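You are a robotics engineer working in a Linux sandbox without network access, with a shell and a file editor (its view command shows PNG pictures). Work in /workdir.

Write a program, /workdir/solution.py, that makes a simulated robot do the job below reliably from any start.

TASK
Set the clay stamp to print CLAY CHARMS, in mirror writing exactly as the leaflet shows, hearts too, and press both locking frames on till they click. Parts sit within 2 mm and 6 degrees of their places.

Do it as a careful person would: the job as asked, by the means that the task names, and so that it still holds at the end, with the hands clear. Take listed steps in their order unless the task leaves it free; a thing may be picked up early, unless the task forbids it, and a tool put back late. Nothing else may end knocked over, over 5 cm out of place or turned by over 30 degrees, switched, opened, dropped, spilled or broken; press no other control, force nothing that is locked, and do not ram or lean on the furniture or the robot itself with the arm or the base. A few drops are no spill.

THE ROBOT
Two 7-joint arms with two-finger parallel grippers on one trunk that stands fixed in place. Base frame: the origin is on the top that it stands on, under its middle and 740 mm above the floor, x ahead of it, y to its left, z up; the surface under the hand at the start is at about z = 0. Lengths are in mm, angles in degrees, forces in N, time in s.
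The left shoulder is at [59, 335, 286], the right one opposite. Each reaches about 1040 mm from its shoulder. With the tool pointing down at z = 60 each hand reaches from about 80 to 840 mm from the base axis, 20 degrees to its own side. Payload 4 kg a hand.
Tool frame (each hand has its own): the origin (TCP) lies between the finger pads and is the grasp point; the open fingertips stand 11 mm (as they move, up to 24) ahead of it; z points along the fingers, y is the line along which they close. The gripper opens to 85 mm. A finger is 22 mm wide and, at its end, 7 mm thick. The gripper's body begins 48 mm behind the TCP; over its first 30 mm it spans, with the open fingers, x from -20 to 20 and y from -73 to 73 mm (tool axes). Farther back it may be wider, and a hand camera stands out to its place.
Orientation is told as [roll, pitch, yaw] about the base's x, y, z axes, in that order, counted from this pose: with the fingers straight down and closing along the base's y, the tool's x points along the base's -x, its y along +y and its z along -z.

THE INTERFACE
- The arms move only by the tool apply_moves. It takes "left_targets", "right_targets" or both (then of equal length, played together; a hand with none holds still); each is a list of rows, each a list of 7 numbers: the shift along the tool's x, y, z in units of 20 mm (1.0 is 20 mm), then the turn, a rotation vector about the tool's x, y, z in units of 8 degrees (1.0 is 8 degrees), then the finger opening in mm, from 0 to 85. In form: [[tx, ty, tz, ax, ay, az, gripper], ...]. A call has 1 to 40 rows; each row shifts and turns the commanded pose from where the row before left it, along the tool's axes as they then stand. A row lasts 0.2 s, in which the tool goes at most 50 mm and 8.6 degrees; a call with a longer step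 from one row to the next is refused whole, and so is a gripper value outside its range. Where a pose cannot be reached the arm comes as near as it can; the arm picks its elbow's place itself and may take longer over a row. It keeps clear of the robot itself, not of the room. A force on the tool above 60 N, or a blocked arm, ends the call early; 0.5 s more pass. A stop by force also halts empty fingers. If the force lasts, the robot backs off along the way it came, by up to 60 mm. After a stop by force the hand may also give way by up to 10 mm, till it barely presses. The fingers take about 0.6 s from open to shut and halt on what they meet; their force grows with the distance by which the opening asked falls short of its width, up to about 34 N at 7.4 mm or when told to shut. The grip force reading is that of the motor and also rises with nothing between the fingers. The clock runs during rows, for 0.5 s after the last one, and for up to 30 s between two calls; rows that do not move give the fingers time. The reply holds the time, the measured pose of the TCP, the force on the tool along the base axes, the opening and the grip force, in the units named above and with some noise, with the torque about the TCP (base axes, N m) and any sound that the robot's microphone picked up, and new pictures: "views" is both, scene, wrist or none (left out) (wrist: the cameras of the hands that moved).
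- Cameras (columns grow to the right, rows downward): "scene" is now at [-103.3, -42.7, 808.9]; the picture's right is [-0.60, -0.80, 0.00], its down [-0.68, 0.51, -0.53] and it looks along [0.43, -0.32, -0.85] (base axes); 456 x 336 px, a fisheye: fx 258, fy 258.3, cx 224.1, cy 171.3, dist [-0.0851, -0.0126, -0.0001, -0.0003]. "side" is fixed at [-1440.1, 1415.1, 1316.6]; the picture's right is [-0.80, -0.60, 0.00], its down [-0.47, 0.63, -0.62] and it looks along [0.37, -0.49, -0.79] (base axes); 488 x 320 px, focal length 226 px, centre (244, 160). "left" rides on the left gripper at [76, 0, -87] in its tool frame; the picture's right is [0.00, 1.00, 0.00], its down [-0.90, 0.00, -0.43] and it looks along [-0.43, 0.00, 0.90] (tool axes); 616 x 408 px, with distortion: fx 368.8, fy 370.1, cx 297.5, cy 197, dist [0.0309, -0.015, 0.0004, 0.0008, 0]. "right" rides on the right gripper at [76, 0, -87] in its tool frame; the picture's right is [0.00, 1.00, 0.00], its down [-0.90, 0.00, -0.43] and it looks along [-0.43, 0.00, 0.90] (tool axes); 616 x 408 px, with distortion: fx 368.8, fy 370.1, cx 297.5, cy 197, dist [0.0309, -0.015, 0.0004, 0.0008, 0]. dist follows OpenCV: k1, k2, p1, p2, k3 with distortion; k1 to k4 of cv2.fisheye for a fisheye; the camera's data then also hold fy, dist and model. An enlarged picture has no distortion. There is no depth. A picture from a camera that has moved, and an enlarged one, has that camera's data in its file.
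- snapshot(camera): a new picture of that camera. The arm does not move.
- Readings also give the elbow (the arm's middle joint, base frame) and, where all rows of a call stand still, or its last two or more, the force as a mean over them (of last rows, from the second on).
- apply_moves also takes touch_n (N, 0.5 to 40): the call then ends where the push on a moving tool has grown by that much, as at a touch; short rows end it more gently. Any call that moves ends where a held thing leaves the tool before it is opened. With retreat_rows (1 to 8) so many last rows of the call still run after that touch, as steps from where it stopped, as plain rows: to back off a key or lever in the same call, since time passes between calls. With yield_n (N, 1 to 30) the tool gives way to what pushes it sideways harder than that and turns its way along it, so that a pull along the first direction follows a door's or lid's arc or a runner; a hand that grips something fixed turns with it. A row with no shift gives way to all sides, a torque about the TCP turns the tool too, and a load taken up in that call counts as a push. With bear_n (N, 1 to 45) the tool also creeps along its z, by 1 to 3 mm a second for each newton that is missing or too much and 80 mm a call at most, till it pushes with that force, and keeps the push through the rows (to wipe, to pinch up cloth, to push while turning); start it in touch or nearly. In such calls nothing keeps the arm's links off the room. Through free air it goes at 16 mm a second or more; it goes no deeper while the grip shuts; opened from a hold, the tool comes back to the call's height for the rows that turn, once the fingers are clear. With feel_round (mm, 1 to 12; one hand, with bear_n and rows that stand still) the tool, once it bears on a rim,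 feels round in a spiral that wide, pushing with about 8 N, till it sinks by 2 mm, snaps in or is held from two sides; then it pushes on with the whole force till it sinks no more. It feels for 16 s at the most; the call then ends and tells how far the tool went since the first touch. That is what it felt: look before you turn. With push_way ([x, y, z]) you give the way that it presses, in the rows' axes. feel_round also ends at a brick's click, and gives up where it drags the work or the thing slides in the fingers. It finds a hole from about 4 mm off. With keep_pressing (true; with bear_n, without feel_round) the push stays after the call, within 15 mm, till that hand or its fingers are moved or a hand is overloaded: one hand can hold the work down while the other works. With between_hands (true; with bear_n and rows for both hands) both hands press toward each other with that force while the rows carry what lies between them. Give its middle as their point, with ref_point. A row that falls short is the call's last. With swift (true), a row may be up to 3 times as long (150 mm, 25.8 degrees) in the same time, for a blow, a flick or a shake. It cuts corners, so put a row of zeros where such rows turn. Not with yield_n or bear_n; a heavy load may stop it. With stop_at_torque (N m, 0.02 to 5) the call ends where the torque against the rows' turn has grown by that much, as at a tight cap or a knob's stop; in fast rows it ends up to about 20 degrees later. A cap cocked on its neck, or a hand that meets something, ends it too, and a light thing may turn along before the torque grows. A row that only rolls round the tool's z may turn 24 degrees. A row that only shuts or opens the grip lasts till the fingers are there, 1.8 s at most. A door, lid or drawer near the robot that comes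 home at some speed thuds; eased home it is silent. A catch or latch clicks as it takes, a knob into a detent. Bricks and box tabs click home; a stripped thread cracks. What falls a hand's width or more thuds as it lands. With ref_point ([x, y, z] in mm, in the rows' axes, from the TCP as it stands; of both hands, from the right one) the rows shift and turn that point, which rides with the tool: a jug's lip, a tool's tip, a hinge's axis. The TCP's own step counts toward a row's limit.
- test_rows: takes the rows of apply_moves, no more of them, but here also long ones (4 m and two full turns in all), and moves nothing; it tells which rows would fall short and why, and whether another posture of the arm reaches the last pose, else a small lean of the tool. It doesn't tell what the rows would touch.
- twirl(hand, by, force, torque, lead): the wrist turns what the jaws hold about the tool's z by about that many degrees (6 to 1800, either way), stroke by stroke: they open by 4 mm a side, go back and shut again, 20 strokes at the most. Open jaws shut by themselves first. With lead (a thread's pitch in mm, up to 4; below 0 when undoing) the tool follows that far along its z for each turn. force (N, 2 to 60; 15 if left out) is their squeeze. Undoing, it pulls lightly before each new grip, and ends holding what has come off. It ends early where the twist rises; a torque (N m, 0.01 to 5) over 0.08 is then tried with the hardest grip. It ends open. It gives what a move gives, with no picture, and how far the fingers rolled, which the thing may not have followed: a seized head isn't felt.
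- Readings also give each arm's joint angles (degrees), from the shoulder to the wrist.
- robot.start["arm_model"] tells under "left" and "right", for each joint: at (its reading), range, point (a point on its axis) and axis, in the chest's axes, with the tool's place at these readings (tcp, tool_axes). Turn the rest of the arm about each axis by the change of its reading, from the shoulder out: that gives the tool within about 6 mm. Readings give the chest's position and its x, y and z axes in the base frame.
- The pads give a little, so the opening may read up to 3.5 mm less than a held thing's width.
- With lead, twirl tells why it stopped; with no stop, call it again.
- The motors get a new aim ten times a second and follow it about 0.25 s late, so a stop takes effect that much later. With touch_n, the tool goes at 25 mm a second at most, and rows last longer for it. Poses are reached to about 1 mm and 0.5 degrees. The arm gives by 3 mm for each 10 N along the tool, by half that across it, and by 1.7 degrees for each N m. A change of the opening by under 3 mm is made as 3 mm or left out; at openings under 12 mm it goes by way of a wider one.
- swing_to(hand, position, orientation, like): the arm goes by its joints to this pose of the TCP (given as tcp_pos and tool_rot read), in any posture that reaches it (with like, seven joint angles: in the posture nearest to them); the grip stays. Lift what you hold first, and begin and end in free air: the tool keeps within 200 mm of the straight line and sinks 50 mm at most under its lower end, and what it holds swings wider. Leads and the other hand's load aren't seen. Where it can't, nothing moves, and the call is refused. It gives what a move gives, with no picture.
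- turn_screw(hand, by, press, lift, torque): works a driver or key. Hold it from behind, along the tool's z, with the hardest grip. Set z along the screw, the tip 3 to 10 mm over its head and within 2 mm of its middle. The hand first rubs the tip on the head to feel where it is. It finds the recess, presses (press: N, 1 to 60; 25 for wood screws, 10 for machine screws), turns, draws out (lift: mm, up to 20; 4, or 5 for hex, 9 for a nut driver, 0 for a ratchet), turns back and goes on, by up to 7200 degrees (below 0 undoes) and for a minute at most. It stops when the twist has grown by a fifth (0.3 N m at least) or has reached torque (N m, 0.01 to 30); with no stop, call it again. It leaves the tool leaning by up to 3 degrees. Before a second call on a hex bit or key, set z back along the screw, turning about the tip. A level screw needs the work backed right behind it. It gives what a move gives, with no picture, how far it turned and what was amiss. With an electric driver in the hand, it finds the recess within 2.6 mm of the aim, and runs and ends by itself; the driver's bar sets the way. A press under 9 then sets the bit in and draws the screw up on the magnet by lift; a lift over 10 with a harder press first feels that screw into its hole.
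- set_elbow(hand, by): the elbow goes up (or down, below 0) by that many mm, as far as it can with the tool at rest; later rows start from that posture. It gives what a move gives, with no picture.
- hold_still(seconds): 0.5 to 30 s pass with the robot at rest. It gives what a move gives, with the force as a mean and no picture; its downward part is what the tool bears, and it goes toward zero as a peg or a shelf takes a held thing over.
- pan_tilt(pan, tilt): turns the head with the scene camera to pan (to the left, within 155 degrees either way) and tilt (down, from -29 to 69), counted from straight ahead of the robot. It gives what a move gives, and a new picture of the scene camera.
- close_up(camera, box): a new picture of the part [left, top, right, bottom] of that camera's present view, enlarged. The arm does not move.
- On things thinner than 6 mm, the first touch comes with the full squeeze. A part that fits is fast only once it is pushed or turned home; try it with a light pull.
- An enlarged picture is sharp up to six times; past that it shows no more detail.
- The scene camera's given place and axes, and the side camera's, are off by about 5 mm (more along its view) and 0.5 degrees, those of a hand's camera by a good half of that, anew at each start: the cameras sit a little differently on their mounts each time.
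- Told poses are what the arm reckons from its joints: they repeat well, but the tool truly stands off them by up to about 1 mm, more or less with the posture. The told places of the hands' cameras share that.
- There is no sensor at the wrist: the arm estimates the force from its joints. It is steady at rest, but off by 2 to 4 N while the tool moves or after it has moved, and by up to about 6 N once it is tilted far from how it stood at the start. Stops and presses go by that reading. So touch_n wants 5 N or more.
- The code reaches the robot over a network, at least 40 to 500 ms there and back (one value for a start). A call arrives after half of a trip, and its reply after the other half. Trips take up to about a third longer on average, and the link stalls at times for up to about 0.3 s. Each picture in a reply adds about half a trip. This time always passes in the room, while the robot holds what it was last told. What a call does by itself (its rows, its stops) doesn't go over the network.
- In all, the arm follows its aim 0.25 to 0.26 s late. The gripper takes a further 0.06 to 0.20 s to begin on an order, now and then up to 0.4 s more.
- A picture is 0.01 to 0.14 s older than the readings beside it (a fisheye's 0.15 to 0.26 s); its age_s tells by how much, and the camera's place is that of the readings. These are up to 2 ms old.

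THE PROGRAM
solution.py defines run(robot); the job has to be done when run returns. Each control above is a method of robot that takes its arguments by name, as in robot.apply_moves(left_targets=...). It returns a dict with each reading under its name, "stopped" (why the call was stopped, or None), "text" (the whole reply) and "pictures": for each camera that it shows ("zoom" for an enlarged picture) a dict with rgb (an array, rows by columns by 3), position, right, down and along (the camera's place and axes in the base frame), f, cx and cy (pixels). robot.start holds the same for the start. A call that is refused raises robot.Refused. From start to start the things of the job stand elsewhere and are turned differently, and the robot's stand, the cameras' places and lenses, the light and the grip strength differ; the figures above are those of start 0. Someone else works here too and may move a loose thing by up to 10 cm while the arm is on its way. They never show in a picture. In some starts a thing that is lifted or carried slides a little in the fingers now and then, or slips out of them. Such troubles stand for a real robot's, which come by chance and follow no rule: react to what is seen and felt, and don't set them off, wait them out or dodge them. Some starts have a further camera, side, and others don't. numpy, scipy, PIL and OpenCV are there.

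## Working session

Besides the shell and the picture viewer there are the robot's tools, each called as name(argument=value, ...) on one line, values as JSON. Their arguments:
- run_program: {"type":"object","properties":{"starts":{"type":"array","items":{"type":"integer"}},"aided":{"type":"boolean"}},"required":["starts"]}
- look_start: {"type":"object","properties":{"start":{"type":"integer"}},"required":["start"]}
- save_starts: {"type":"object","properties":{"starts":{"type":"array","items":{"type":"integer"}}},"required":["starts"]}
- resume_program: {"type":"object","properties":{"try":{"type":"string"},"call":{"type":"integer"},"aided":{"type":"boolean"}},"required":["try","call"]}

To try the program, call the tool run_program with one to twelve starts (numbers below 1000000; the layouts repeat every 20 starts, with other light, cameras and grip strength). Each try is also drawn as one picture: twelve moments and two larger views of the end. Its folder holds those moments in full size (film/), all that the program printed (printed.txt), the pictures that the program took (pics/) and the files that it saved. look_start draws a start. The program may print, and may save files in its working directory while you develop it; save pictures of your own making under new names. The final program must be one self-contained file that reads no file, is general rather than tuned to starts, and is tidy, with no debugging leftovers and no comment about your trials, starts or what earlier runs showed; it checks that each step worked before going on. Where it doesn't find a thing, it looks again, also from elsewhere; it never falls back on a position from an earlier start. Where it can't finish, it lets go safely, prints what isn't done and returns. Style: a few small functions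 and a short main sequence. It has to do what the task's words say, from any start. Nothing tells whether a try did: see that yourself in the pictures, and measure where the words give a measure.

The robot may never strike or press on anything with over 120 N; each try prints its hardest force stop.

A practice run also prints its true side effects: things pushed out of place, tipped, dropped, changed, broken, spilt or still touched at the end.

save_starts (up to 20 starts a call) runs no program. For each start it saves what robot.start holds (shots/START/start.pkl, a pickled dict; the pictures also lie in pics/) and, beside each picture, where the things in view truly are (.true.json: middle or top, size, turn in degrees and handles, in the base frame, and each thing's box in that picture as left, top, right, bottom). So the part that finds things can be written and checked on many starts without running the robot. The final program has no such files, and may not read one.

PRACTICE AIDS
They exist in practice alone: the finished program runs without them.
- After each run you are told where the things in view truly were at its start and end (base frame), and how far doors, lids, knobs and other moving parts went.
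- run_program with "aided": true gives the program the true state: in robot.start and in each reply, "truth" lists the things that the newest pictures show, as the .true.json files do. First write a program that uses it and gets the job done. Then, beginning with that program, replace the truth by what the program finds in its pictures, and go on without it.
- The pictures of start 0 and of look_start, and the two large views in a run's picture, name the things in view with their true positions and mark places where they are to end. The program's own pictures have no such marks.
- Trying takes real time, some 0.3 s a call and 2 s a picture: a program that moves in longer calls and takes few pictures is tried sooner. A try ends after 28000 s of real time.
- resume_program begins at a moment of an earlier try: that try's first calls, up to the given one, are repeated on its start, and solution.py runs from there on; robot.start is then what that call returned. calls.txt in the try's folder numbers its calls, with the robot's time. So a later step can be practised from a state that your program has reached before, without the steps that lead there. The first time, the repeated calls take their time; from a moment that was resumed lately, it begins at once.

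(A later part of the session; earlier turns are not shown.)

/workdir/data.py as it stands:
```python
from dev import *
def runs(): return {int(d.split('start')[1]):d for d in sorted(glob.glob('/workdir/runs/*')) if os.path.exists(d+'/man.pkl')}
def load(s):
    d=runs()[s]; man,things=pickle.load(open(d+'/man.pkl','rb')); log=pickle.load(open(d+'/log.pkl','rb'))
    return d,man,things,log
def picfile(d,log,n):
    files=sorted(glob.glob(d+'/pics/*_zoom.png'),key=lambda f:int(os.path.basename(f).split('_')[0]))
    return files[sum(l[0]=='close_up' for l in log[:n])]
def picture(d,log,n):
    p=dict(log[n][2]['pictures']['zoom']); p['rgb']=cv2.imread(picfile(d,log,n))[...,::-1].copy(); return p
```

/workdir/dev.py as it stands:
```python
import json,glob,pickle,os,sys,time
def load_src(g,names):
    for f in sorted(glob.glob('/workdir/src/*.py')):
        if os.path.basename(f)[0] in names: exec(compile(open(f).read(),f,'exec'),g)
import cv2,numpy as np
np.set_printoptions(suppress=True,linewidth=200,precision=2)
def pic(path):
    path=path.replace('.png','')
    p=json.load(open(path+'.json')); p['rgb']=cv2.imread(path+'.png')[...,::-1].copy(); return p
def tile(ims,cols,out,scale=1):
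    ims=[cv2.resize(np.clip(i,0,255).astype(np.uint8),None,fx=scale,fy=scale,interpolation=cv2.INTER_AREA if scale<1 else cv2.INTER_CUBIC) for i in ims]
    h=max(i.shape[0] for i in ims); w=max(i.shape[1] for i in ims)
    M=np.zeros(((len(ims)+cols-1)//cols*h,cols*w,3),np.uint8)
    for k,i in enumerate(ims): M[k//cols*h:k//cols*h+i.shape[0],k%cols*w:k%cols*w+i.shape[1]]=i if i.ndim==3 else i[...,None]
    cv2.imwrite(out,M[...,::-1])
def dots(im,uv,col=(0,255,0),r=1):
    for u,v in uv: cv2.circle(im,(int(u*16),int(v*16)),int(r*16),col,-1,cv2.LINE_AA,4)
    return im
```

View /workdir/m3.png

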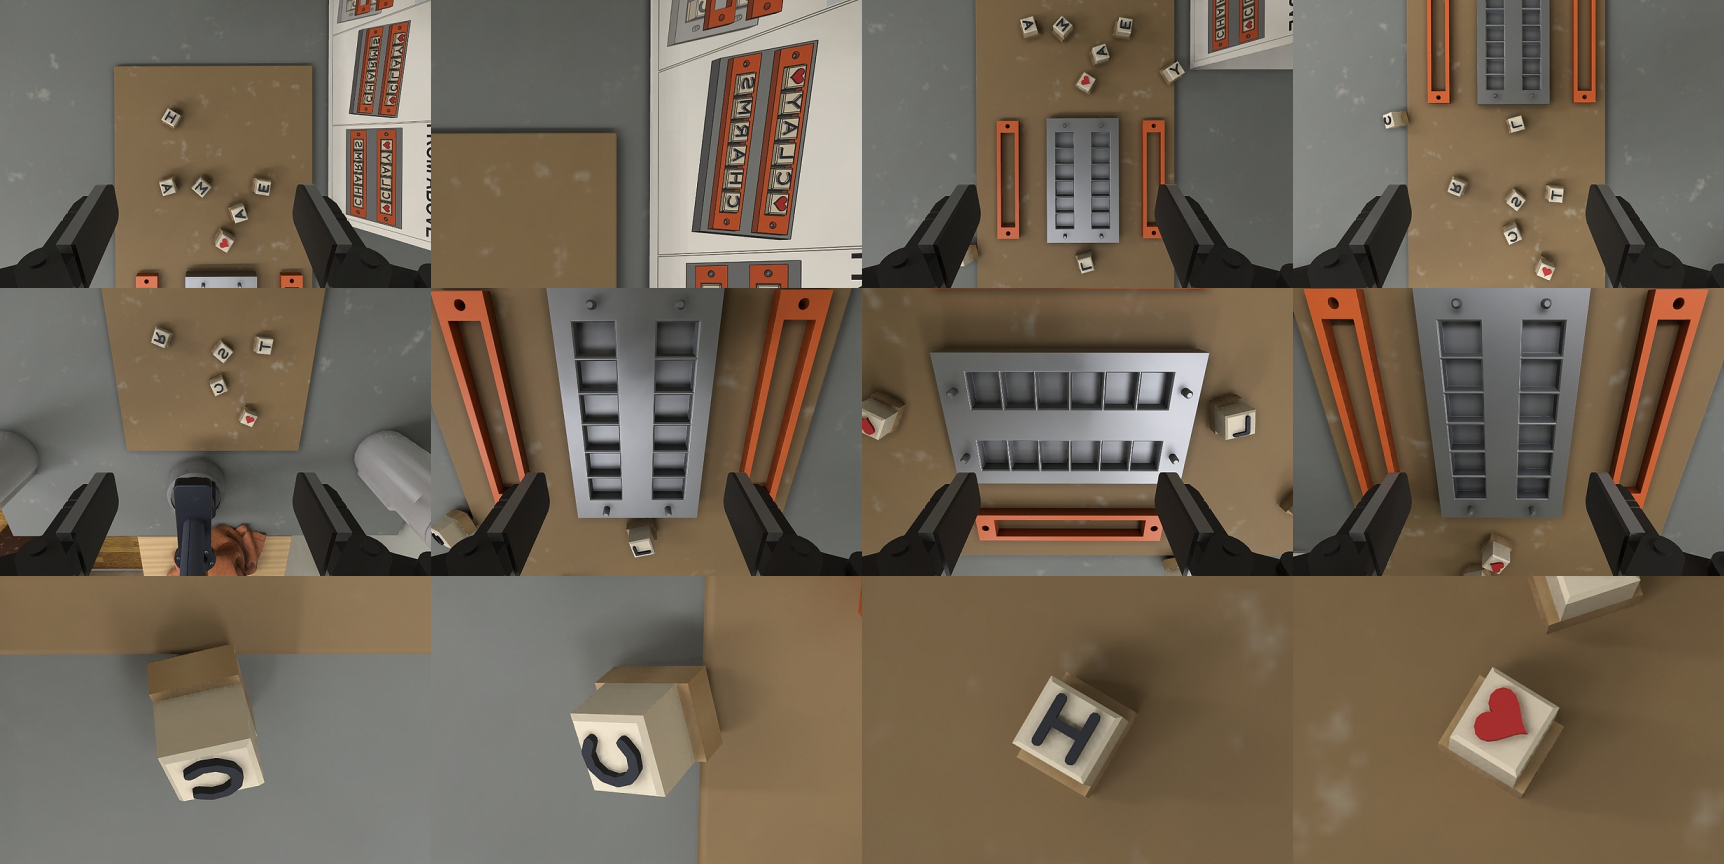

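run_program(starts=[0,1,2,5,12,13,14,15,17,18,19], aided=true)

```text
start 0: the program ran to its end; ended at 50 s after 34 calls; force stops 0; side effects: none; picture: runs/008_start0/film.png
truly, at the start (base frame, mm): steel stamp plate middle [470.0, -40.0, 22.0], turned -180.0 degrees; heart stamp middle [694.0, 41.0, 23.0], turned -82.0 degrees; letter c stamp middle [290.0, 147.0, 10.0], turned 149.0 degrees; letter l stamp middle [122.0, -9.0, 23.0], turned 156.0 degrees; letter a stamp middle [605.0, 52.0, 23.0], turned 2.0 degrees; letter y stamp middle [747.0, -132.0, 23.0], turned -66.0 degrees; heart stamp middle [365.0, 119.0, 23.0], turned -111.0 degrees; letter c stamp middle [201.0, -92.0, 23.0], turned 50.0 degrees; letter h stamp middle [839.0, 18.0, 23.0], turned -67.0 degrees; letter a stamp middle [646.0, -122.0, 23.0], turned -77.0 degrees; letter r stamp middle [168.0, 21.0, 23.0], turned 29.0 degrees; letter m stamp middle [683.0, -3.0, 23.0], turned 125.0 degrees; letter s stamp middle [183.0, 65.0, 23.0], turned -50.0 degrees; locking frame middle [470.0, -145.0, 14.0], turned -180.0 degrees; locking frame middle [491.0, 60.0, 14.0], turned -10.0 degrees; stamp ware board middle [470.0, -30.0, 5.0], turned -180.0 degrees
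truly, at the end (base frame, mm): steel stamp plate middle [470.0, -40.0, 22.0], turned -180.0 degrees; heart stamp middle [694.0, 41.0, 23.0], turned -82.0 degrees; letter c stamp middle [290.0, 147.0, 10.0], turned 149.0 degrees; letter l stamp middle [122.0, -9.0, 23.0], turned 156.0 degrees; letter a stamp middle [605.0, 52.0, 23.0], turned 2.0 degrees; letter y stamp middle [747.0, -132.0, 23.0], turned -66.0 degrees; heart stamp middle [365.0, 119.0, 23.0], turned -111.0 degrees; letter c stamp middle [201.0, -92.0, 23.0], turned 50.0 degrees; letter h stamp middle [839.0, 18.0, 23.0], turned -67.0 degrees; letter a stamp middle [646.0, -122.0, 23.0], turned -77.0 degrees; letter r stamp middle [168.0, 21.0, 23.0], turned 29.0 degrees; letter s stamp middle [183.0, 65.0, 23.0], turned -50.0 degrees; locking frame middle [470.0, -145.0, 14.0], turned -180.0 degrees; locking frame middle [491.0, 60.0, 14.0], turned -10.0 degrees; letter t stamp middle [250.0, -100.0, 23.0], turned -6.0 degrees; stamp ware board middle [470.0, -30.0, 5.0], turned -180.0 degrees
parked [628.7, -227.1, 918.1] 3.6
done 49.4 97

start 1: the program ran to its end; ended at 40 s after 34 calls; force stops 0; side effects: none; picture: runs/008_start1/film.png
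truly, at the start (base frame, mm): steel stamp plate middle [471.0, -43.0, 22.0], turned -180.0 degrees; heart stamp middle [692.0, 4.0, 23.0], turned 23.0 degrees; letter c stamp middle [350.0, 78.0, 23.0], turned -133.0 degrees; letter l stamp middle [293.0, 133.0, 18.0], turned -21.0 degrees; letter y stamp middle [739.0, -32.0, 23.0], turned -160.0 degrees; heart stamp middle [145.0, 52.0, 23.0], turned 145.0 degrees; letter c stamp middle [212.0, -147.0, 23.0], turned 115.0 degrees; letter h stamp middle [749.0, 17.0, 23.0], turned -159.0 degrees; letter a stamp middle [595.0, -92.0, 23.0], turned -36.0 degrees; letter r stamp middle [262.0, 74.0, 23.0], turned 92.0 degrees; letter m stamp middle [590.0, -23.0, 23.0], turned -9.0 degrees; letter s stamp middle [280.0, -163.0, 23.0], turned 111.0 degrees; locking frame middle [437.0, -177.0, 14.0], turned 165.0 degrees; locking frame middle [470.0, 67.0, 14.0], turned -180.0 degrees; letter t stamp middle [251.0, -104.0, 23.0], turned -6.0 degrees; stamp ware board middle [471.0, -33.0, 5.0], turned -180.0 degrees
truly, at the end (base frame, mm): steel stamp plate middle [471.0, -43.0, 22.0], turned -180.0 degrees; heart stamp middle [692.0, 4.0, 23.0], turned 23.0 degrees; letter c stamp middle [350.0, 78.0, 23.0], turned -133.0 degrees; letter l stamp middle [293.0, 133.0, 18.0], turned -21.0 degrees; letter y stamp middle [739.0, -32.0, 23.0], turned -160.0 degrees; heart stamp middle [145.0, 52.0, 23.0], turned 145.0 degrees; letter c stamp middle [212.0, -147.0, 23.0], turned 115.0 degrees; letter h stamp middle [749.0, 17.0, 23.0], turned -159.0 degrees; letter a stamp middle [595.0, -92.0, 23.0], turned -36.0 degrees; letter r stamp middle [262.0, 74.0, 23.0], turned 92.0 degrees; letter m stamp middle [590.0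, -23.0, 23.0], turned -9.0 degrees; letter s stamp middle [280.0, -163.0, 23.0], turned 111.0 degrees; locking frame middle [437.0, -177.0, 14.0], turned 165.0 degrees; locking frame middle [470.0, 67.0, 14.0], turned -180.0 degrees; letter t stamp middle [251.0, -104.0, 23.0], turned -6.0 degrees; stamp ware board middle [471.0, -33.0, 5.0], turned -180.0 degrees
parked [629.6, -227.3, 918.2] 3.6
done 40.1 82

start 2: the program ran to its end; ended at 35 s after 30 calls; force stops 0; side effects: none; picture: runs/008_start2/film.png
truly, at the start (base frame, mm): steel stamp plate middle [470.0, -40.0, 22.0], turned -180.0 degrees; heart stamp middle [661.0, -7.0, 23.0], turned -103.0 degrees; letter c stamp middle [135.0, -46.0, 23.0], turned -8.0 degrees; letter l stamp middle [294.0, -179.0, 23.0], turned 30.0 degrees; letter a stamp middle [598.0, -5.0, 23.0], turned 151.0 degrees; letter y stamp middle [744.0, -149.0, 23.0], turned 167.0 degrees; heart stamp middle [270.0, 83.0, 23.0], turned -94.0 degrees; letter c stamp middle [230.0, -38.0, 23.0], turned 145.0 degrees; letter h stamp middle [805.0, 16.0, 23.0], turned -18.0 degrees; letter a stamp middle [639.0, -60.0, 23.0], turned 16.0 degrees; letter r stamp middle [186.0, -145.0, 23.0], turned 18.0 degrees; letter m stamp middle [586.0, -53.0, 23.0], turned 77.0 degrees; letter s stamp middle [401.0, -123.0, 23.0], turned -79.0 degrees; locking frame middle [535.0, -184.0, 13.0], turned 158.0 degrees; locking frame middle [470.0, 70.0, 14.0], turned -180.0 degrees; stamp ware board middle [470.0, -30.0, 5.0], turned -180.0 degrees
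truly, at the end (base frame, mm): steel stamp plate middle [470.0, -40.0, 22.0], turned -180.0 degrees; heart stamp middle [661.0, -7.0, 23.0], turned -103.0 degrees; letter c stamp middle [135.0, -46.0, 23.0], turned -8.0 degrees; letter l stamp middle [294.0, -179.0, 23.0], turned 30.0 degrees; letter a stamp middle [598.0, -5.0, 23.0], turned 151.0 degrees; heart stamp middle [270.0, 83.0, 23.0], turned -94.0 degrees; letter c stamp middle [230.0, -38.0, 23.0], turned 145.0 degrees; letter h stamp middle [805.0, 16.0, 23.0], turned -18.0 degrees; letter a stamp middle [639.0, -60.0, 23.0], turned 16.0 degrees; letter r stamp middle [186.0, -145.0, 23.0], turned 18.0 degrees; letter m stamp middle [586.0, -53.0, 23.0], turned 77.0 degrees; letter s stamp middle [401.0, -123.0, 23.0], turned -79.0 degrees; locking frame middle [535.0, -184.0, 13.0], turned 158.0 degrees; locking frame middle [470.0, 70.0, 14.0], turned -180.0 degrees; stamp ware board middle [470.0, -30.0, 5.0], turned -180.0 degrees; letter t stamp middle [250.0, -100.0, 23.0], turned -6.0 degrees
parked [629.3, -227.5, 918.0] 3.5
done 34.7 73

start 5: the program ran to its end; ended at 39 s after 30 calls; force stops 0; side effects: none; picture: runs/008_start5/film.png
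truly, at the start (base frame, mm): steel stamp plate middle [473.0, -36.0, 22.0], turned -179.0 degrees; heart stamp middle [678.0, 15.0, 23.0], turned 124.0 degrees; letter c stamp middle [297.0, -157.0, 23.0], turned 60.0 degrees; letter l stamp middle [184.0, 42.0, 23.0], turned -104.0 degrees; letter a stamp middle [623.0, -2.0, 23.0], turned 105.0 degrees; letter y stamp middle [811.0, -89.0, 23.0], turned 45.0 degrees; heart stamp middle [188.0, -27.0, 23.0], turned 148.0 degrees; letter c stamp middle [184.0, -122.0, 23.0], turned 70.0 degrees; letter h stamp middle [814.0, 50.0, 23.0], turned 27.0 degrees; letter a stamp middle [660.0, -44.0, 23.0], turned -38.0 degrees; letter r stamp middle [451.0, 122.0, 23.0], turned -128.0 degrees; letter m stamp middle [676.0, 74.0, 23.0], turned 140.0 degrees; letter s stamp middle [279.0, 116.0, 23.0], turned 22.0 degrees; locking frame middle [440.0, -185.0, 13.0], turned 53.0 degrees; locking frame middle [471.0, 74.0, 14.0], turned -179.0 degrees; letter t stamp middle [255.0, -101.0, 23.0], turned -5.0 degrees
truly, at the end (base frame, mm): steel stamp plate middle [473.0, -36.0, 22.0], turned -179.0 degrees; heart stamp middle [678.0, 15.0, 23.0], turned 124.0 degrees; letter c stamp middle [297.0, -157.0, 23.0], turned 60.0 degrees; letter l stamp middle [184.0, 42.0, 23.0], turned -104.0 degrees; letter a stamp middle [623.0, -2.0, 23.0], turned 105.0 degrees; letter y stamp middle [811.0, -89.0, 23.0], turned 45.0 degrees; heart stamp middle [188.0, -27.0, 23.0], turned 148.0 degrees; letter c stamp middle [184.0, -122.0, 23.0], turned 70.0 degrees; letter h stamp middle [814.0, 50.0, 23.0], turned 27.0 degrees; letter a stamp middle [660.0, -44.0, 23.0], turned -38.0 degrees; letter r stamp middle [451.0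, 122.0, 23.0], turned -128.0 degrees; letter m stamp middle [676.0, 74.0, 23.0], turned 140.0 degrees; letter s stamp middle [279.0, 116.0, 23.0], turned 22.0 degrees; locking frame middle [440.0, -185.0, 13.0], turned 53.0 degrees; locking frame middle [471.0, 74.0, 14.0], turned -179.0 degrees; stamp ware board middle [473.0, -26.0, 5.0], turned -179.0 degrees
parked [628.8, -227.1, 918.6] 3.8
done 38.3 78

start 12: the program crashed; ended at 39 s after 31 calls; force stops 0; side effects: none; picture: runs/008_start12/film.png
truly, at the start (base frame, mm): steel stamp plate middle [470.0, -40.0, 22.0], turned -180.0 degrees; heart stamp middle [677.0, -43.0, 23.0], turned -158.0 degrees; letter c stamp middle [193.0, -115.0, 23.0], turned 171.0 degrees; letter l stamp middle [135.0, 60.0, 23.0], turned 51.0 degrees; letter a stamp middle [618.0, -7.0, 23.0], turned 36.0 degrees; letter y stamp middle [831.0, -32.0, 23.0], turned 124.0 degrees; heart stamp middle [296.0, 104.0, 23.0], turned -79.0 degrees; letter c stamp middle [274.0, 59.0, 23.0], turned -40.0 degrees; letter h stamp middle [823.0, 103.0, 23.0], turned 169.0 degrees; letter a stamp middle [625.0, -53.0, 23.0], turned -159.0 degrees; letter r stamp middle [556.0, -213.0, 10.0], turned -162.0 degrees; letter m stamp middle [649.0, 55.0, 23.0], turned -155.0 degrees; letter s stamp middle [104.0, -19.0, 23.0], turned -12.0 degrees; locking frame middle [470.0, -145.0, 14.0], turned -180.0 degrees; locking frame middle [470.0, 70.0, 14.0], turned -180.0 degrees; stamp ware board middle [470.0, -30.0, 5.0], turned -180.0 degrees
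truly, at the end (base frame, mm): steel stamp plate middle [470.0, -40.0, 22.0], turned -180.0 degrees; letter c stamp middle [193.0, -115.0, 23.0], turned 171.0 degrees; letter l stamp middle [135.0, 60.0, 23.0], turned 51.0 degrees; letter a stamp middle [618.0, -7.0, 23.0], turned 36.0 degrees; letter y stamp middle [831.0, -32.0, 23.0], turned 124.0 degrees; heart stamp middle [296.0, 104.0, 23.0], turned -79.0 degrees; letter c stamp middle [274.0, 59.0, 23.0], turned -40.0 degrees; letter h stamp middle [823.0, 103.0, 23.0], turned 169.0 degrees; letter a stamp middle [625.0, -53.0, 23.0], turned -159.0 degrees; letter r stamp middle [556.0, -213.0, 10.0], turned -162.0 degrees; letter m stamp middle [649.0, 55.0, 23.0], turned -155.0 degrees; letter s stamp middle [104.0, -19.0, 23.0], turned -12.0 degrees; locking frame middle [470.0, -145.0, 14.0], turned -180.0 degrees; locking frame middle [470.0, 70.0, 14.0], turned -180.0 degrees; letter e stamp middle [690.0, -100.0, 23.0], turned 171.0 degrees; stamp ware board middle [470.0, -30.0, 5.0], turned -180.0 degrees
parked [628.9, -227.5, 918.2] 2.9
Traceback (most recent call last):
  File "solution.py", line 498, in run
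    try: _run(REC)
         ~~~~^^^^^
  File "solution.py", line 471, in run
    hand.must_follow(hand.route(tool_pose((c[0],c[1],90),spin)),still=2); hand.look(c,32); note('tumbled',spin,t)
    ~~~~~~~~~~~~~~~~^^^^^^^^^^^^^^^^^^^^^^^^^^^^^^^^^^^^^^^^^^^^^^^^^^^^
  File "solution.py", line 378, in must_follow
    raise Trouble(self.stopped or "a pose was out of reach")
<run_path>.Trouble: a pose was out of reach

start 13: the program ran to its end; ended at 42 s after 34 calls; force stops 0; side effects: none; picture: runs/008_start13/film.png
truly, at the start (base frame, mm): steel stamp plate middle [470.0, -40.0, 22.0], turned -180.0 degrees; heart stamp middle [641.0, 74.0, 23.0], turned -20.0 degrees; letter c stamp middle [141.0, 84.0, 23.0], turned -130.0 degrees; letter l stamp middle [198.0, 61.0, 23.0], turned -141.0 degrees; letter a stamp middle [598.0, -3.0, 23.0], turned -124.0 degrees; letter y stamp middle [748.0, -46.0, 23.0], turned -61.0 degrees; heart stamp middle [283.0, -167.0, 23.0], turned 15.0 degrees; letter c stamp middle [304.0, 117.0, 23.0], turned 123.0 degrees; letter h stamp middle [734.0, 101.0, 23.0], turned 151.0 degrees; letter a stamp middle [616.0, -119.0, 23.0], turned -56.0 degrees; letter r stamp middle [117.0, 26.0, 23.0], turned -29.0 degrees; letter m stamp middle [590.0, 45.0, 23.0], turned 126.0 degrees; letter s stamp middle [369.0, 154.0, 11.0], turned 159.0 degrees; locking frame middle [469.0, -181.0, 14.0], turned 136.0 degrees; locking frame middle [470.0, 70.0, 14.0], turned -180.0 degrees; stamp ware board middle [470.0, -30.0, 5.0], turned -180.0 degrees
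truly, at the end (base frame, mm): steel stamp plate middle [470.0, -40.0, 22.0], turned -180.0 degrees; heart stamp middle [641.0, 74.0, 23.0], turned -20.0 degrees; letter c stamp middle [141.0, 84.0, 23.0], turned -130.0 degrees; letter l stamp middle [198.0, 61.0, 23.0], turned -141.0 degrees; letter a stamp middle [598.0, -3.0, 23.0], turned -124.0 degrees; letter y stamp middle [748.0, -46.0, 23.0], turned -61.0 degrees; heart stamp middle [283.0, -167.0, 23.0], turned 15.0 degrees; letter c stamp middle [304.0, 117.0, 23.0], turned 123.0 degrees; letter h stamp middle [734.0, 101.0, 23.0], turned 151.0 degrees; letter a stamp middle [616.0, -119.0, 23.0], turned -56.0 degrees; letter r stamp middle [117.0, 26.0, 23.0], turned -29.0 degrees; letter m stamp middle [590.0, 45.0, 23.0], turned 126.0 degrees; letter s stamp middle [369.0, 154.0, 11.0], turned 159.0 degrees; locking frame middle [469.0, -181.0, 14.0], turned 136.0 degrees; locking frame middle [470.0, 70.0, 14.0], turned -180.0 degrees; stamp ware board middle [470.0, -30.0, 5.0], turned -180.0 degrees
parked [628.5, -227.4, 919.0] 3.3
done 42.1 85

start 14: the program ran to its end; ended at 44 s after 34 calls; force stops 0; side effects: none; picture: runs/008_start14/film.png
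truly, at the start (base frame, mm): steel stamp plate middle [495.0, -49.0, 22.0], turned 10.0 degrees; heart stamp middle [670.0, 51.0, 23.0], turned 4.0 degrees; letter c stamp middle [361.0, -10.0, 23.0], turned -4.0 degrees; letter l stamp middle [160.0, -92.0, 23.0], turned 0.0 degrees; letter a stamp middle [639.0, -125.0, 23.0], turned -105.0 degrees; letter y stamp middle [794.0, -156.0, 23.0], turned -158.0 degrees; heart stamp middle [383.0, 151.0, 12.0], turned 13.0 degrees; letter c stamp middle [210.0, -12.0, 23.0], turned -53.0 degrees; letter h stamp middle [839.0, 60.0, 23.0], turned -153.0 degrees; letter a stamp middle [687.0, -55.0, 23.0], turned 52.0 degrees; letter r stamp middle [434.0, 117.0, 23.0], turned -176.0 degrees; letter m stamp middle [602.0, 69.0, 23.0], turned -10.0 degrees; letter s stamp middle [142.0, -16.0, 23.0], turned 139.0 degrees; locking frame middle [470.0, -145.0, 14.0], turned -180.0 degrees; locking frame middle [470.0, 70.0, 14.0], turned -180.0 degrees; stamp ware board middle [470.0, -30.0, 5.0], turned -180.0 degrees
truly, at the end (base frame, mm): steel stamp plate middle [495.0, -49.0, 22.0], turned 10.0 degrees; heart stamp middle [670.0, 51.0, 23.0], turned 4.0 degrees; letter c stamp middle [361.0, -10.0, 23.0], turned -4.0 degrees; letter l stamp middle [160.0, -92.0, 23.0], turned 0.0 degrees; letter a stamp middle [639.0, -125.0, 23.0], turned -105.0 degrees; heart stamp middle [383.0, 151.0, 12.0], turned 13.0 degrees; letter c stamp middle [210.0, -12.0, 23.0], turned -53.0 degrees; letter h stamp middle [839.0, 60.0, 23.0], turned -153.0 degrees; letter r stamp middle [434.0, 117.0, 23.0], turned -176.0 degrees; letter m stamp middle [602.0, 69.0, 23.0], turned -10.0 degrees; letter s stamp middle [142.0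, -16.0, 23.0], turned 139.0 degrees; locking frame middle [470.0, -145.0, 14.0], turned -180.0 degrees; locking frame middle [470.0, 70.0, 14.0], turned -180.0 degrees; stamp ware board middle [470.0, -30.0, 5.0], turned -180.0 degrees; letter t stamp middle [250.0, -100.0, 23.0], turned -6.0 degrees; letter e stamp middle [690.0, -100.0, 23.0], turned 171.0 degrees
parked [627.9, -227.5, 918.3] 3.6
done 43.6 86

start 15: the program ran to its end; ended at 53 s after 34 calls; force stops 0; side effects: none; picture: runs/008_start15/film.png
truly, at the start (base frame, mm): steel stamp plate middle [470.0, -40.0, 22.0], turned 180.0 degrees; heart stamp middle [678.0, -32.0, 23.0], turned -105.0 degrees; letter c stamp middle [136.0, -52.0, 23.0], turned -174.0 degrees; letter l stamp middle [200.0, 7.0, 23.0], turned -30.0 degrees; letter a stamp middle [589.0, -4.0, 23.0], turned 124.0 degrees; letter y stamp middle [735.0, -157.0, 23.0], turned 65.0 degrees; heart stamp middle [115.0, 17.0, 23.0], turned -19.0 degrees; letter c stamp middle [303.0, 36.0, 23.0], turned 147.0 degrees; letter h stamp middle [792.0, 27.0, 23.0], turned 57.0 degrees; letter a stamp middle [663.0, 8.0, 23.0], turned 169.0 degrees; letter r stamp middle [218.0, -148.0, 23.0], turned 150.0 degrees; letter m stamp middle [595.0, 76.0, 23.0], turned -134.0 degrees; letter s stamp middle [468.0, 152.0, 11.0], turned 150.0 degrees; locking frame middle [408.0, -189.0, 13.0], turned -54.0 degrees; locking frame middle [470.0, 70.0, 14.0], turned -180.0 degrees; stamp ware board middle [470.0, -30.0, 5.0], turned 180.0 degrees
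truly, at the end (base frame, mm): steel stamp plate middle [470.0, -40.0, 22.0], turned 180.0 degrees; heart stamp middle [678.0, -32.0, 23.0], turned -105.0 degrees; letter c stamp middle [136.0, -52.0, 23.0], turned -174.0 degrees; letter l stamp middle [200.0, 7.0, 23.0], turned -30.0 degrees; letter a stamp middle [589.0, -4.0, 23.0], turned 124.0 degrees; heart stamp middle [115.0, 17.0, 23.0], turned -19.0 degrees; letter c stamp middle [303.0, 36.0, 23.0], turned 147.0 degrees; letter a stamp middle [663.0, 8.0, 23.0], turned 169.0 degrees; letter r stamp middle [218.0, -148.0, 23.0], turned 150.0 degrees; letter m stamp middle [595.0, 76.0, 23.0], turned -134.0 degrees; letter s stamp middle [468.0, 152.0, 11.0], turned 150.0 degrees; locking frame middle [408.0, -189.0, 13.0], turned -54.0 degrees; locking frame middle [470.0, 70.0, 14.0], turned -180.0 degrees; stamp ware board middle [470.0, -30.0, 5.0], turned 180.0 degrees; letter t stamp middle [250.0, -100.0, 23.0], turned -6.0 degrees; letter e stamp middle [690.0, -100.0, 23.0], turned 171.0 degrees
parked [629.0, -227.7, 918.0] 3.0
done 52.3 86

start 17: the program ran to its end; ended at 46 s after 38 calls; force stops 0; side effects: none; picture: runs/008_start17/film.png
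truly, at the start (base frame, mm): steel stamp plate middle [470.0, -40.0, 22.0], turned 180.0 degrees; heart stamp middle [652.0, -21.0, 23.0], turned 113.0 degrees; letter c stamp middle [194.0, -83.0, 23.0], turned -97.0 degrees; letter l stamp middle [125.0, -77.0, 23.0], turned -128.0 degrees; letter a stamp middle [611.0, -50.0, 23.0], turned -15.0 degrees; letter y stamp middle [731.0, -171.0, 23.0], turned -71.0 degrees; heart stamp middle [324.0, 142.0, 10.0], turned -25.0 degrees; letter c stamp middle [314.0, -35.0, 23.0], turned -113.0 degrees; letter h stamp middle [834.0, 30.0, 23.0], turned -152.0 degrees; letter a stamp middle [625.0, -100.0, 23.0], turned -173.0 degrees; letter r stamp middle [309.0, -206.0, 11.0], turned 23.0 degrees; letter m stamp middle [626.0, 54.0, 23.0], turned -40.0 degrees; letter s stamp middle [125.0, 117.0, 23.0], turned -102.0 degrees; locking frame middle [470.0, -145.0, 14.0], turned -180.0 degrees; locking frame middle [470.0, 70.0, 14.0], turned -180.0 degrees; stamp ware board middle [470.0, -30.0, 5.0], turned 180.0 degrees
truly, at the end (base frame, mm): steel stamp plate middle [470.0, -40.0, 22.0], turned 180.0 degrees; letter c stamp middle [194.0, -83.0, 23.0], turned -97.0 degrees; letter l stamp middle [125.0, -77.0, 23.0], turned -128.0 degrees; letter a stamp middle [611.0, -50.0, 23.0], turned -15.0 degrees; letter y stamp middle [731.0, -171.0, 23.0], turned -71.0 degrees; heart stamp middle [324.0, 142.0, 10.0], turned -25.0 degrees; letter c stamp middle [314.0, -35.0, 23.0], turned -113.0 degrees; letter h stamp middle [834.0, 30.0, 23.0], turned -152.0 degrees; letter a stamp middle [625.0, -100.0, 23.0], turned -173.0 degrees; letter r stamp middle [309.0, -206.0, 11.0], turned 23.0 degrees; letter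 m stamp middle [626.0, 54.0, 23.0], turned -40.0 degrees; letter s stamp middle [125.0, 117.0, 23.0], turned -102.0 degrees; locking frame middle [470.0, -145.0, 14.0], turned -180.0 degrees; locking frame middle [470.0, 70.0, 14.0], turned -180.0 degrees; letter t stamp middle [250.0, -100.0, 23.0], turned -6.0 degrees; stamp ware board middle [470.0, -30.0, 5.0], turned 180.0 degrees
parked [629.2, -228.1, 918.7] 3.0
done 46.4 84

start 18: the program ran to its end; ended at 44 s after 35 calls; force stops 0; side effects: none; picture: runs/008_start18/film.png
truly, at the start (base frame, mm): steel stamp plate middle [545.0, -26.0, 22.0], turned -6.0 degrees; heart stamp middle [728.0, 32.0, 23.0], turned -94.0 degrees; letter c stamp middle [202.0, 34.0, 23.0], turned 9.0 degrees; letter l stamp middle [140.0, -16.0, 23.0], turned -1.0 degrees; letter a stamp middle [723.0, -50.0, 23.0], turned -155.0 degrees; letter y stamp middle [883.0, -25.0, 23.0], turned -70.0 degrees; heart stamp middle [193.0, -55.0, 23.0], turned 8.0 degrees; letter c stamp middle [365.0, -32.0, 23.0], turned 90.0 degrees; letter h stamp middle [806.0, 72.0, 23.0], turned -166.0 degrees; letter a stamp middle [681.0, -23.0, 23.0], turned -158.0 degrees; letter r stamp middle [384.0, -205.0, 10.0], turned -158.0 degrees; letter m stamp middle [675.0, 40.0, 23.0], turned 0.0 degrees; letter s stamp middle [406.0, -35.0, 23.0], turned 82.0 degrees; locking frame middle [574.0, -178.0, 14.0], turned -31.0 degrees; locking frame middle [520.0, 70.0, 14.0], turned -180.0 degrees; stamp ware board middle [520.0, -30.0, 5.0], turned 180.0 degrees
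truly, at the end (base frame, mm): steel stamp plate middle [545.0, -26.0, 22.0], turned -6.0 degrees; heart stamp middle [728.0, 32.0, 23.0], turned -94.0 degrees; letter c stamp middle [202.0, 34.0, 23.0], turned 9.0 degrees; letter l stamp middle [140.0, -16.0, 23.0], turned -1.0 degrees; letter a stamp middle [723.0, -50.0, 23.0], turned -155.0 degrees; letter y stamp middle [883.0, -25.0, 23.0], turned -70.0 degrees; heart stamp middle [193.0, -55.0, 23.0], turned 8.0 degrees; letter c stamp middle [365.0, -32.0, 23.0], turned 90.0 degrees; letter h stamp middle [806.0, 72.0, 23.0], turned -166.0 degrees; letter a stamp middle [681.0, -23.0, 23.0], turned -158.0 degrees; letter r stamp middle [384.0, -205.0, 10.0], turned -158.0 degrees; letter m stamp middle [675.0, 40.0, 23.0], turned 0.0 degrees; letter s stamp middle [406.0, -35.0, 23.0], turned 82.0 degrees; locking frame middle [574.0, -178.0, 14.0], turned -31.0 degrees; locking frame middle [520.0, 70.0, 14.0], turned -180.0 degrees; letter t stamp middle [300.0, -100.0, 23.0], turned -6.0 degrees
parked [628.4, -226.9, 918.6] 4.7
done 43.4 88

start 19: the program ran to its end; ended at 57 s after 34 calls; force stops 0; side effects: none; picture: runs/008_start19/film.png
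truly, at the start (base frame, mm): steel stamp plate middle [471.0, -37.0, 22.0], turned -180.0 degrees; heart stamp middle [683.0, -45.0, 23.0], turned -147.0 degrees; letter c stamp middle [124.0, 47.0, 23.0], turned 160.0 degrees; letter l stamp middle [319.0, 152.0, 12.0], turned 11.0 degrees; letter a stamp middle [501.0, -119.0, 23.0], turned 165.0 degrees; letter y stamp middle [747.0, -57.0, 23.0], turned 97.0 degrees; letter c stamp middle [125.0, -54.0, 23.0], turned -43.0 degrees; letter h stamp middle [783.0, 40.0, 23.0], turned -126.0 degrees; letter a stamp middle [626.0, -15.0, 23.0], turned 105.0 degrees; letter r stamp middle [336.0, 35.0, 23.0], turned 169.0 degrees; letter m stamp middle [599.0, 28.0, 23.0], turned 7.0 degrees; letter s stamp middle [212.0, 61.0, 23.0], turned -151.0 degrees; locking frame middle [380.0, -170.0, 14.0], turned 18.0 degrees; locking frame middle [471.0, 73.0, 14.0], turned -180.0 degrees; stamp ware board middle [471.0, -27.0, 5.0], turned -180.0 degrees; letter t stamp middle [251.0, -97.0, 23.0], turned -6.0 degrees
truly, at the end (base frame, mm): steel stamp plate middle [471.0, -37.0, 22.0], turned -180.0 degrees; heart stamp middle [683.0, -45.0, 23.0], turned -147.0 degrees; letter c stamp middle [124.0, 47.0, 23.0], turned 160.0 degrees; letter l stamp middle [319.0, 152.0, 12.0], turned 11.0 degrees; letter y stamp middle [747.0, -57.0, 23.0], turned 97.0 degrees; letter c stamp middle [125.0, -54.0, 23.0], turned -43.0 degrees; letter a stamp middle [626.0, -15.0, 23.0], turned 105.0 degrees; letter m stamp middle [599.0, 28.0, 23.0], turned 7.0 degrees; letter s stamp middle [212.0, 61.0, 23.0], turned -151.0 degrees; locking frame middle [380.0, -170.0, 14.0], turned 18.0 degrees; locking frame middle [471.0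, 73.0, 14.0], turned -180.0 degrees; stamp ware board middle [471.0, -27.0, 5.0], turned -180.0 degrees; letter t stamp middle [251.0, -97.0, 23.0], turned -6.0 degrees
parked [628.9, -226.9, 918.2] 3.1
done 56.3 104
```

```bash
cd /workdir && python - <<'E'
from data import *
ims=[];lf=[];tb=[]
for s in sorted(runs()):
    d,man,things,log=load(s)
    ims+=[picture(d,log,m[0])['rgb'] for m in man if m[1]=='survey' and m[2]==1]
    lf+=[picture(d,log,m[0])['rgb'][:,280:] for m in man if m[1]=='leaflet']
    tb+=[picture(d,log,m[0])['rgb'][50:360,150:460] for m in man if m[1]=='tumbled']
tile(ims,4,'m1.png',0.7); tile(lf,6,'m2.png',0.75); tile(tb,8,'m3.png',0.7)
E
```

```text
(no output)
```

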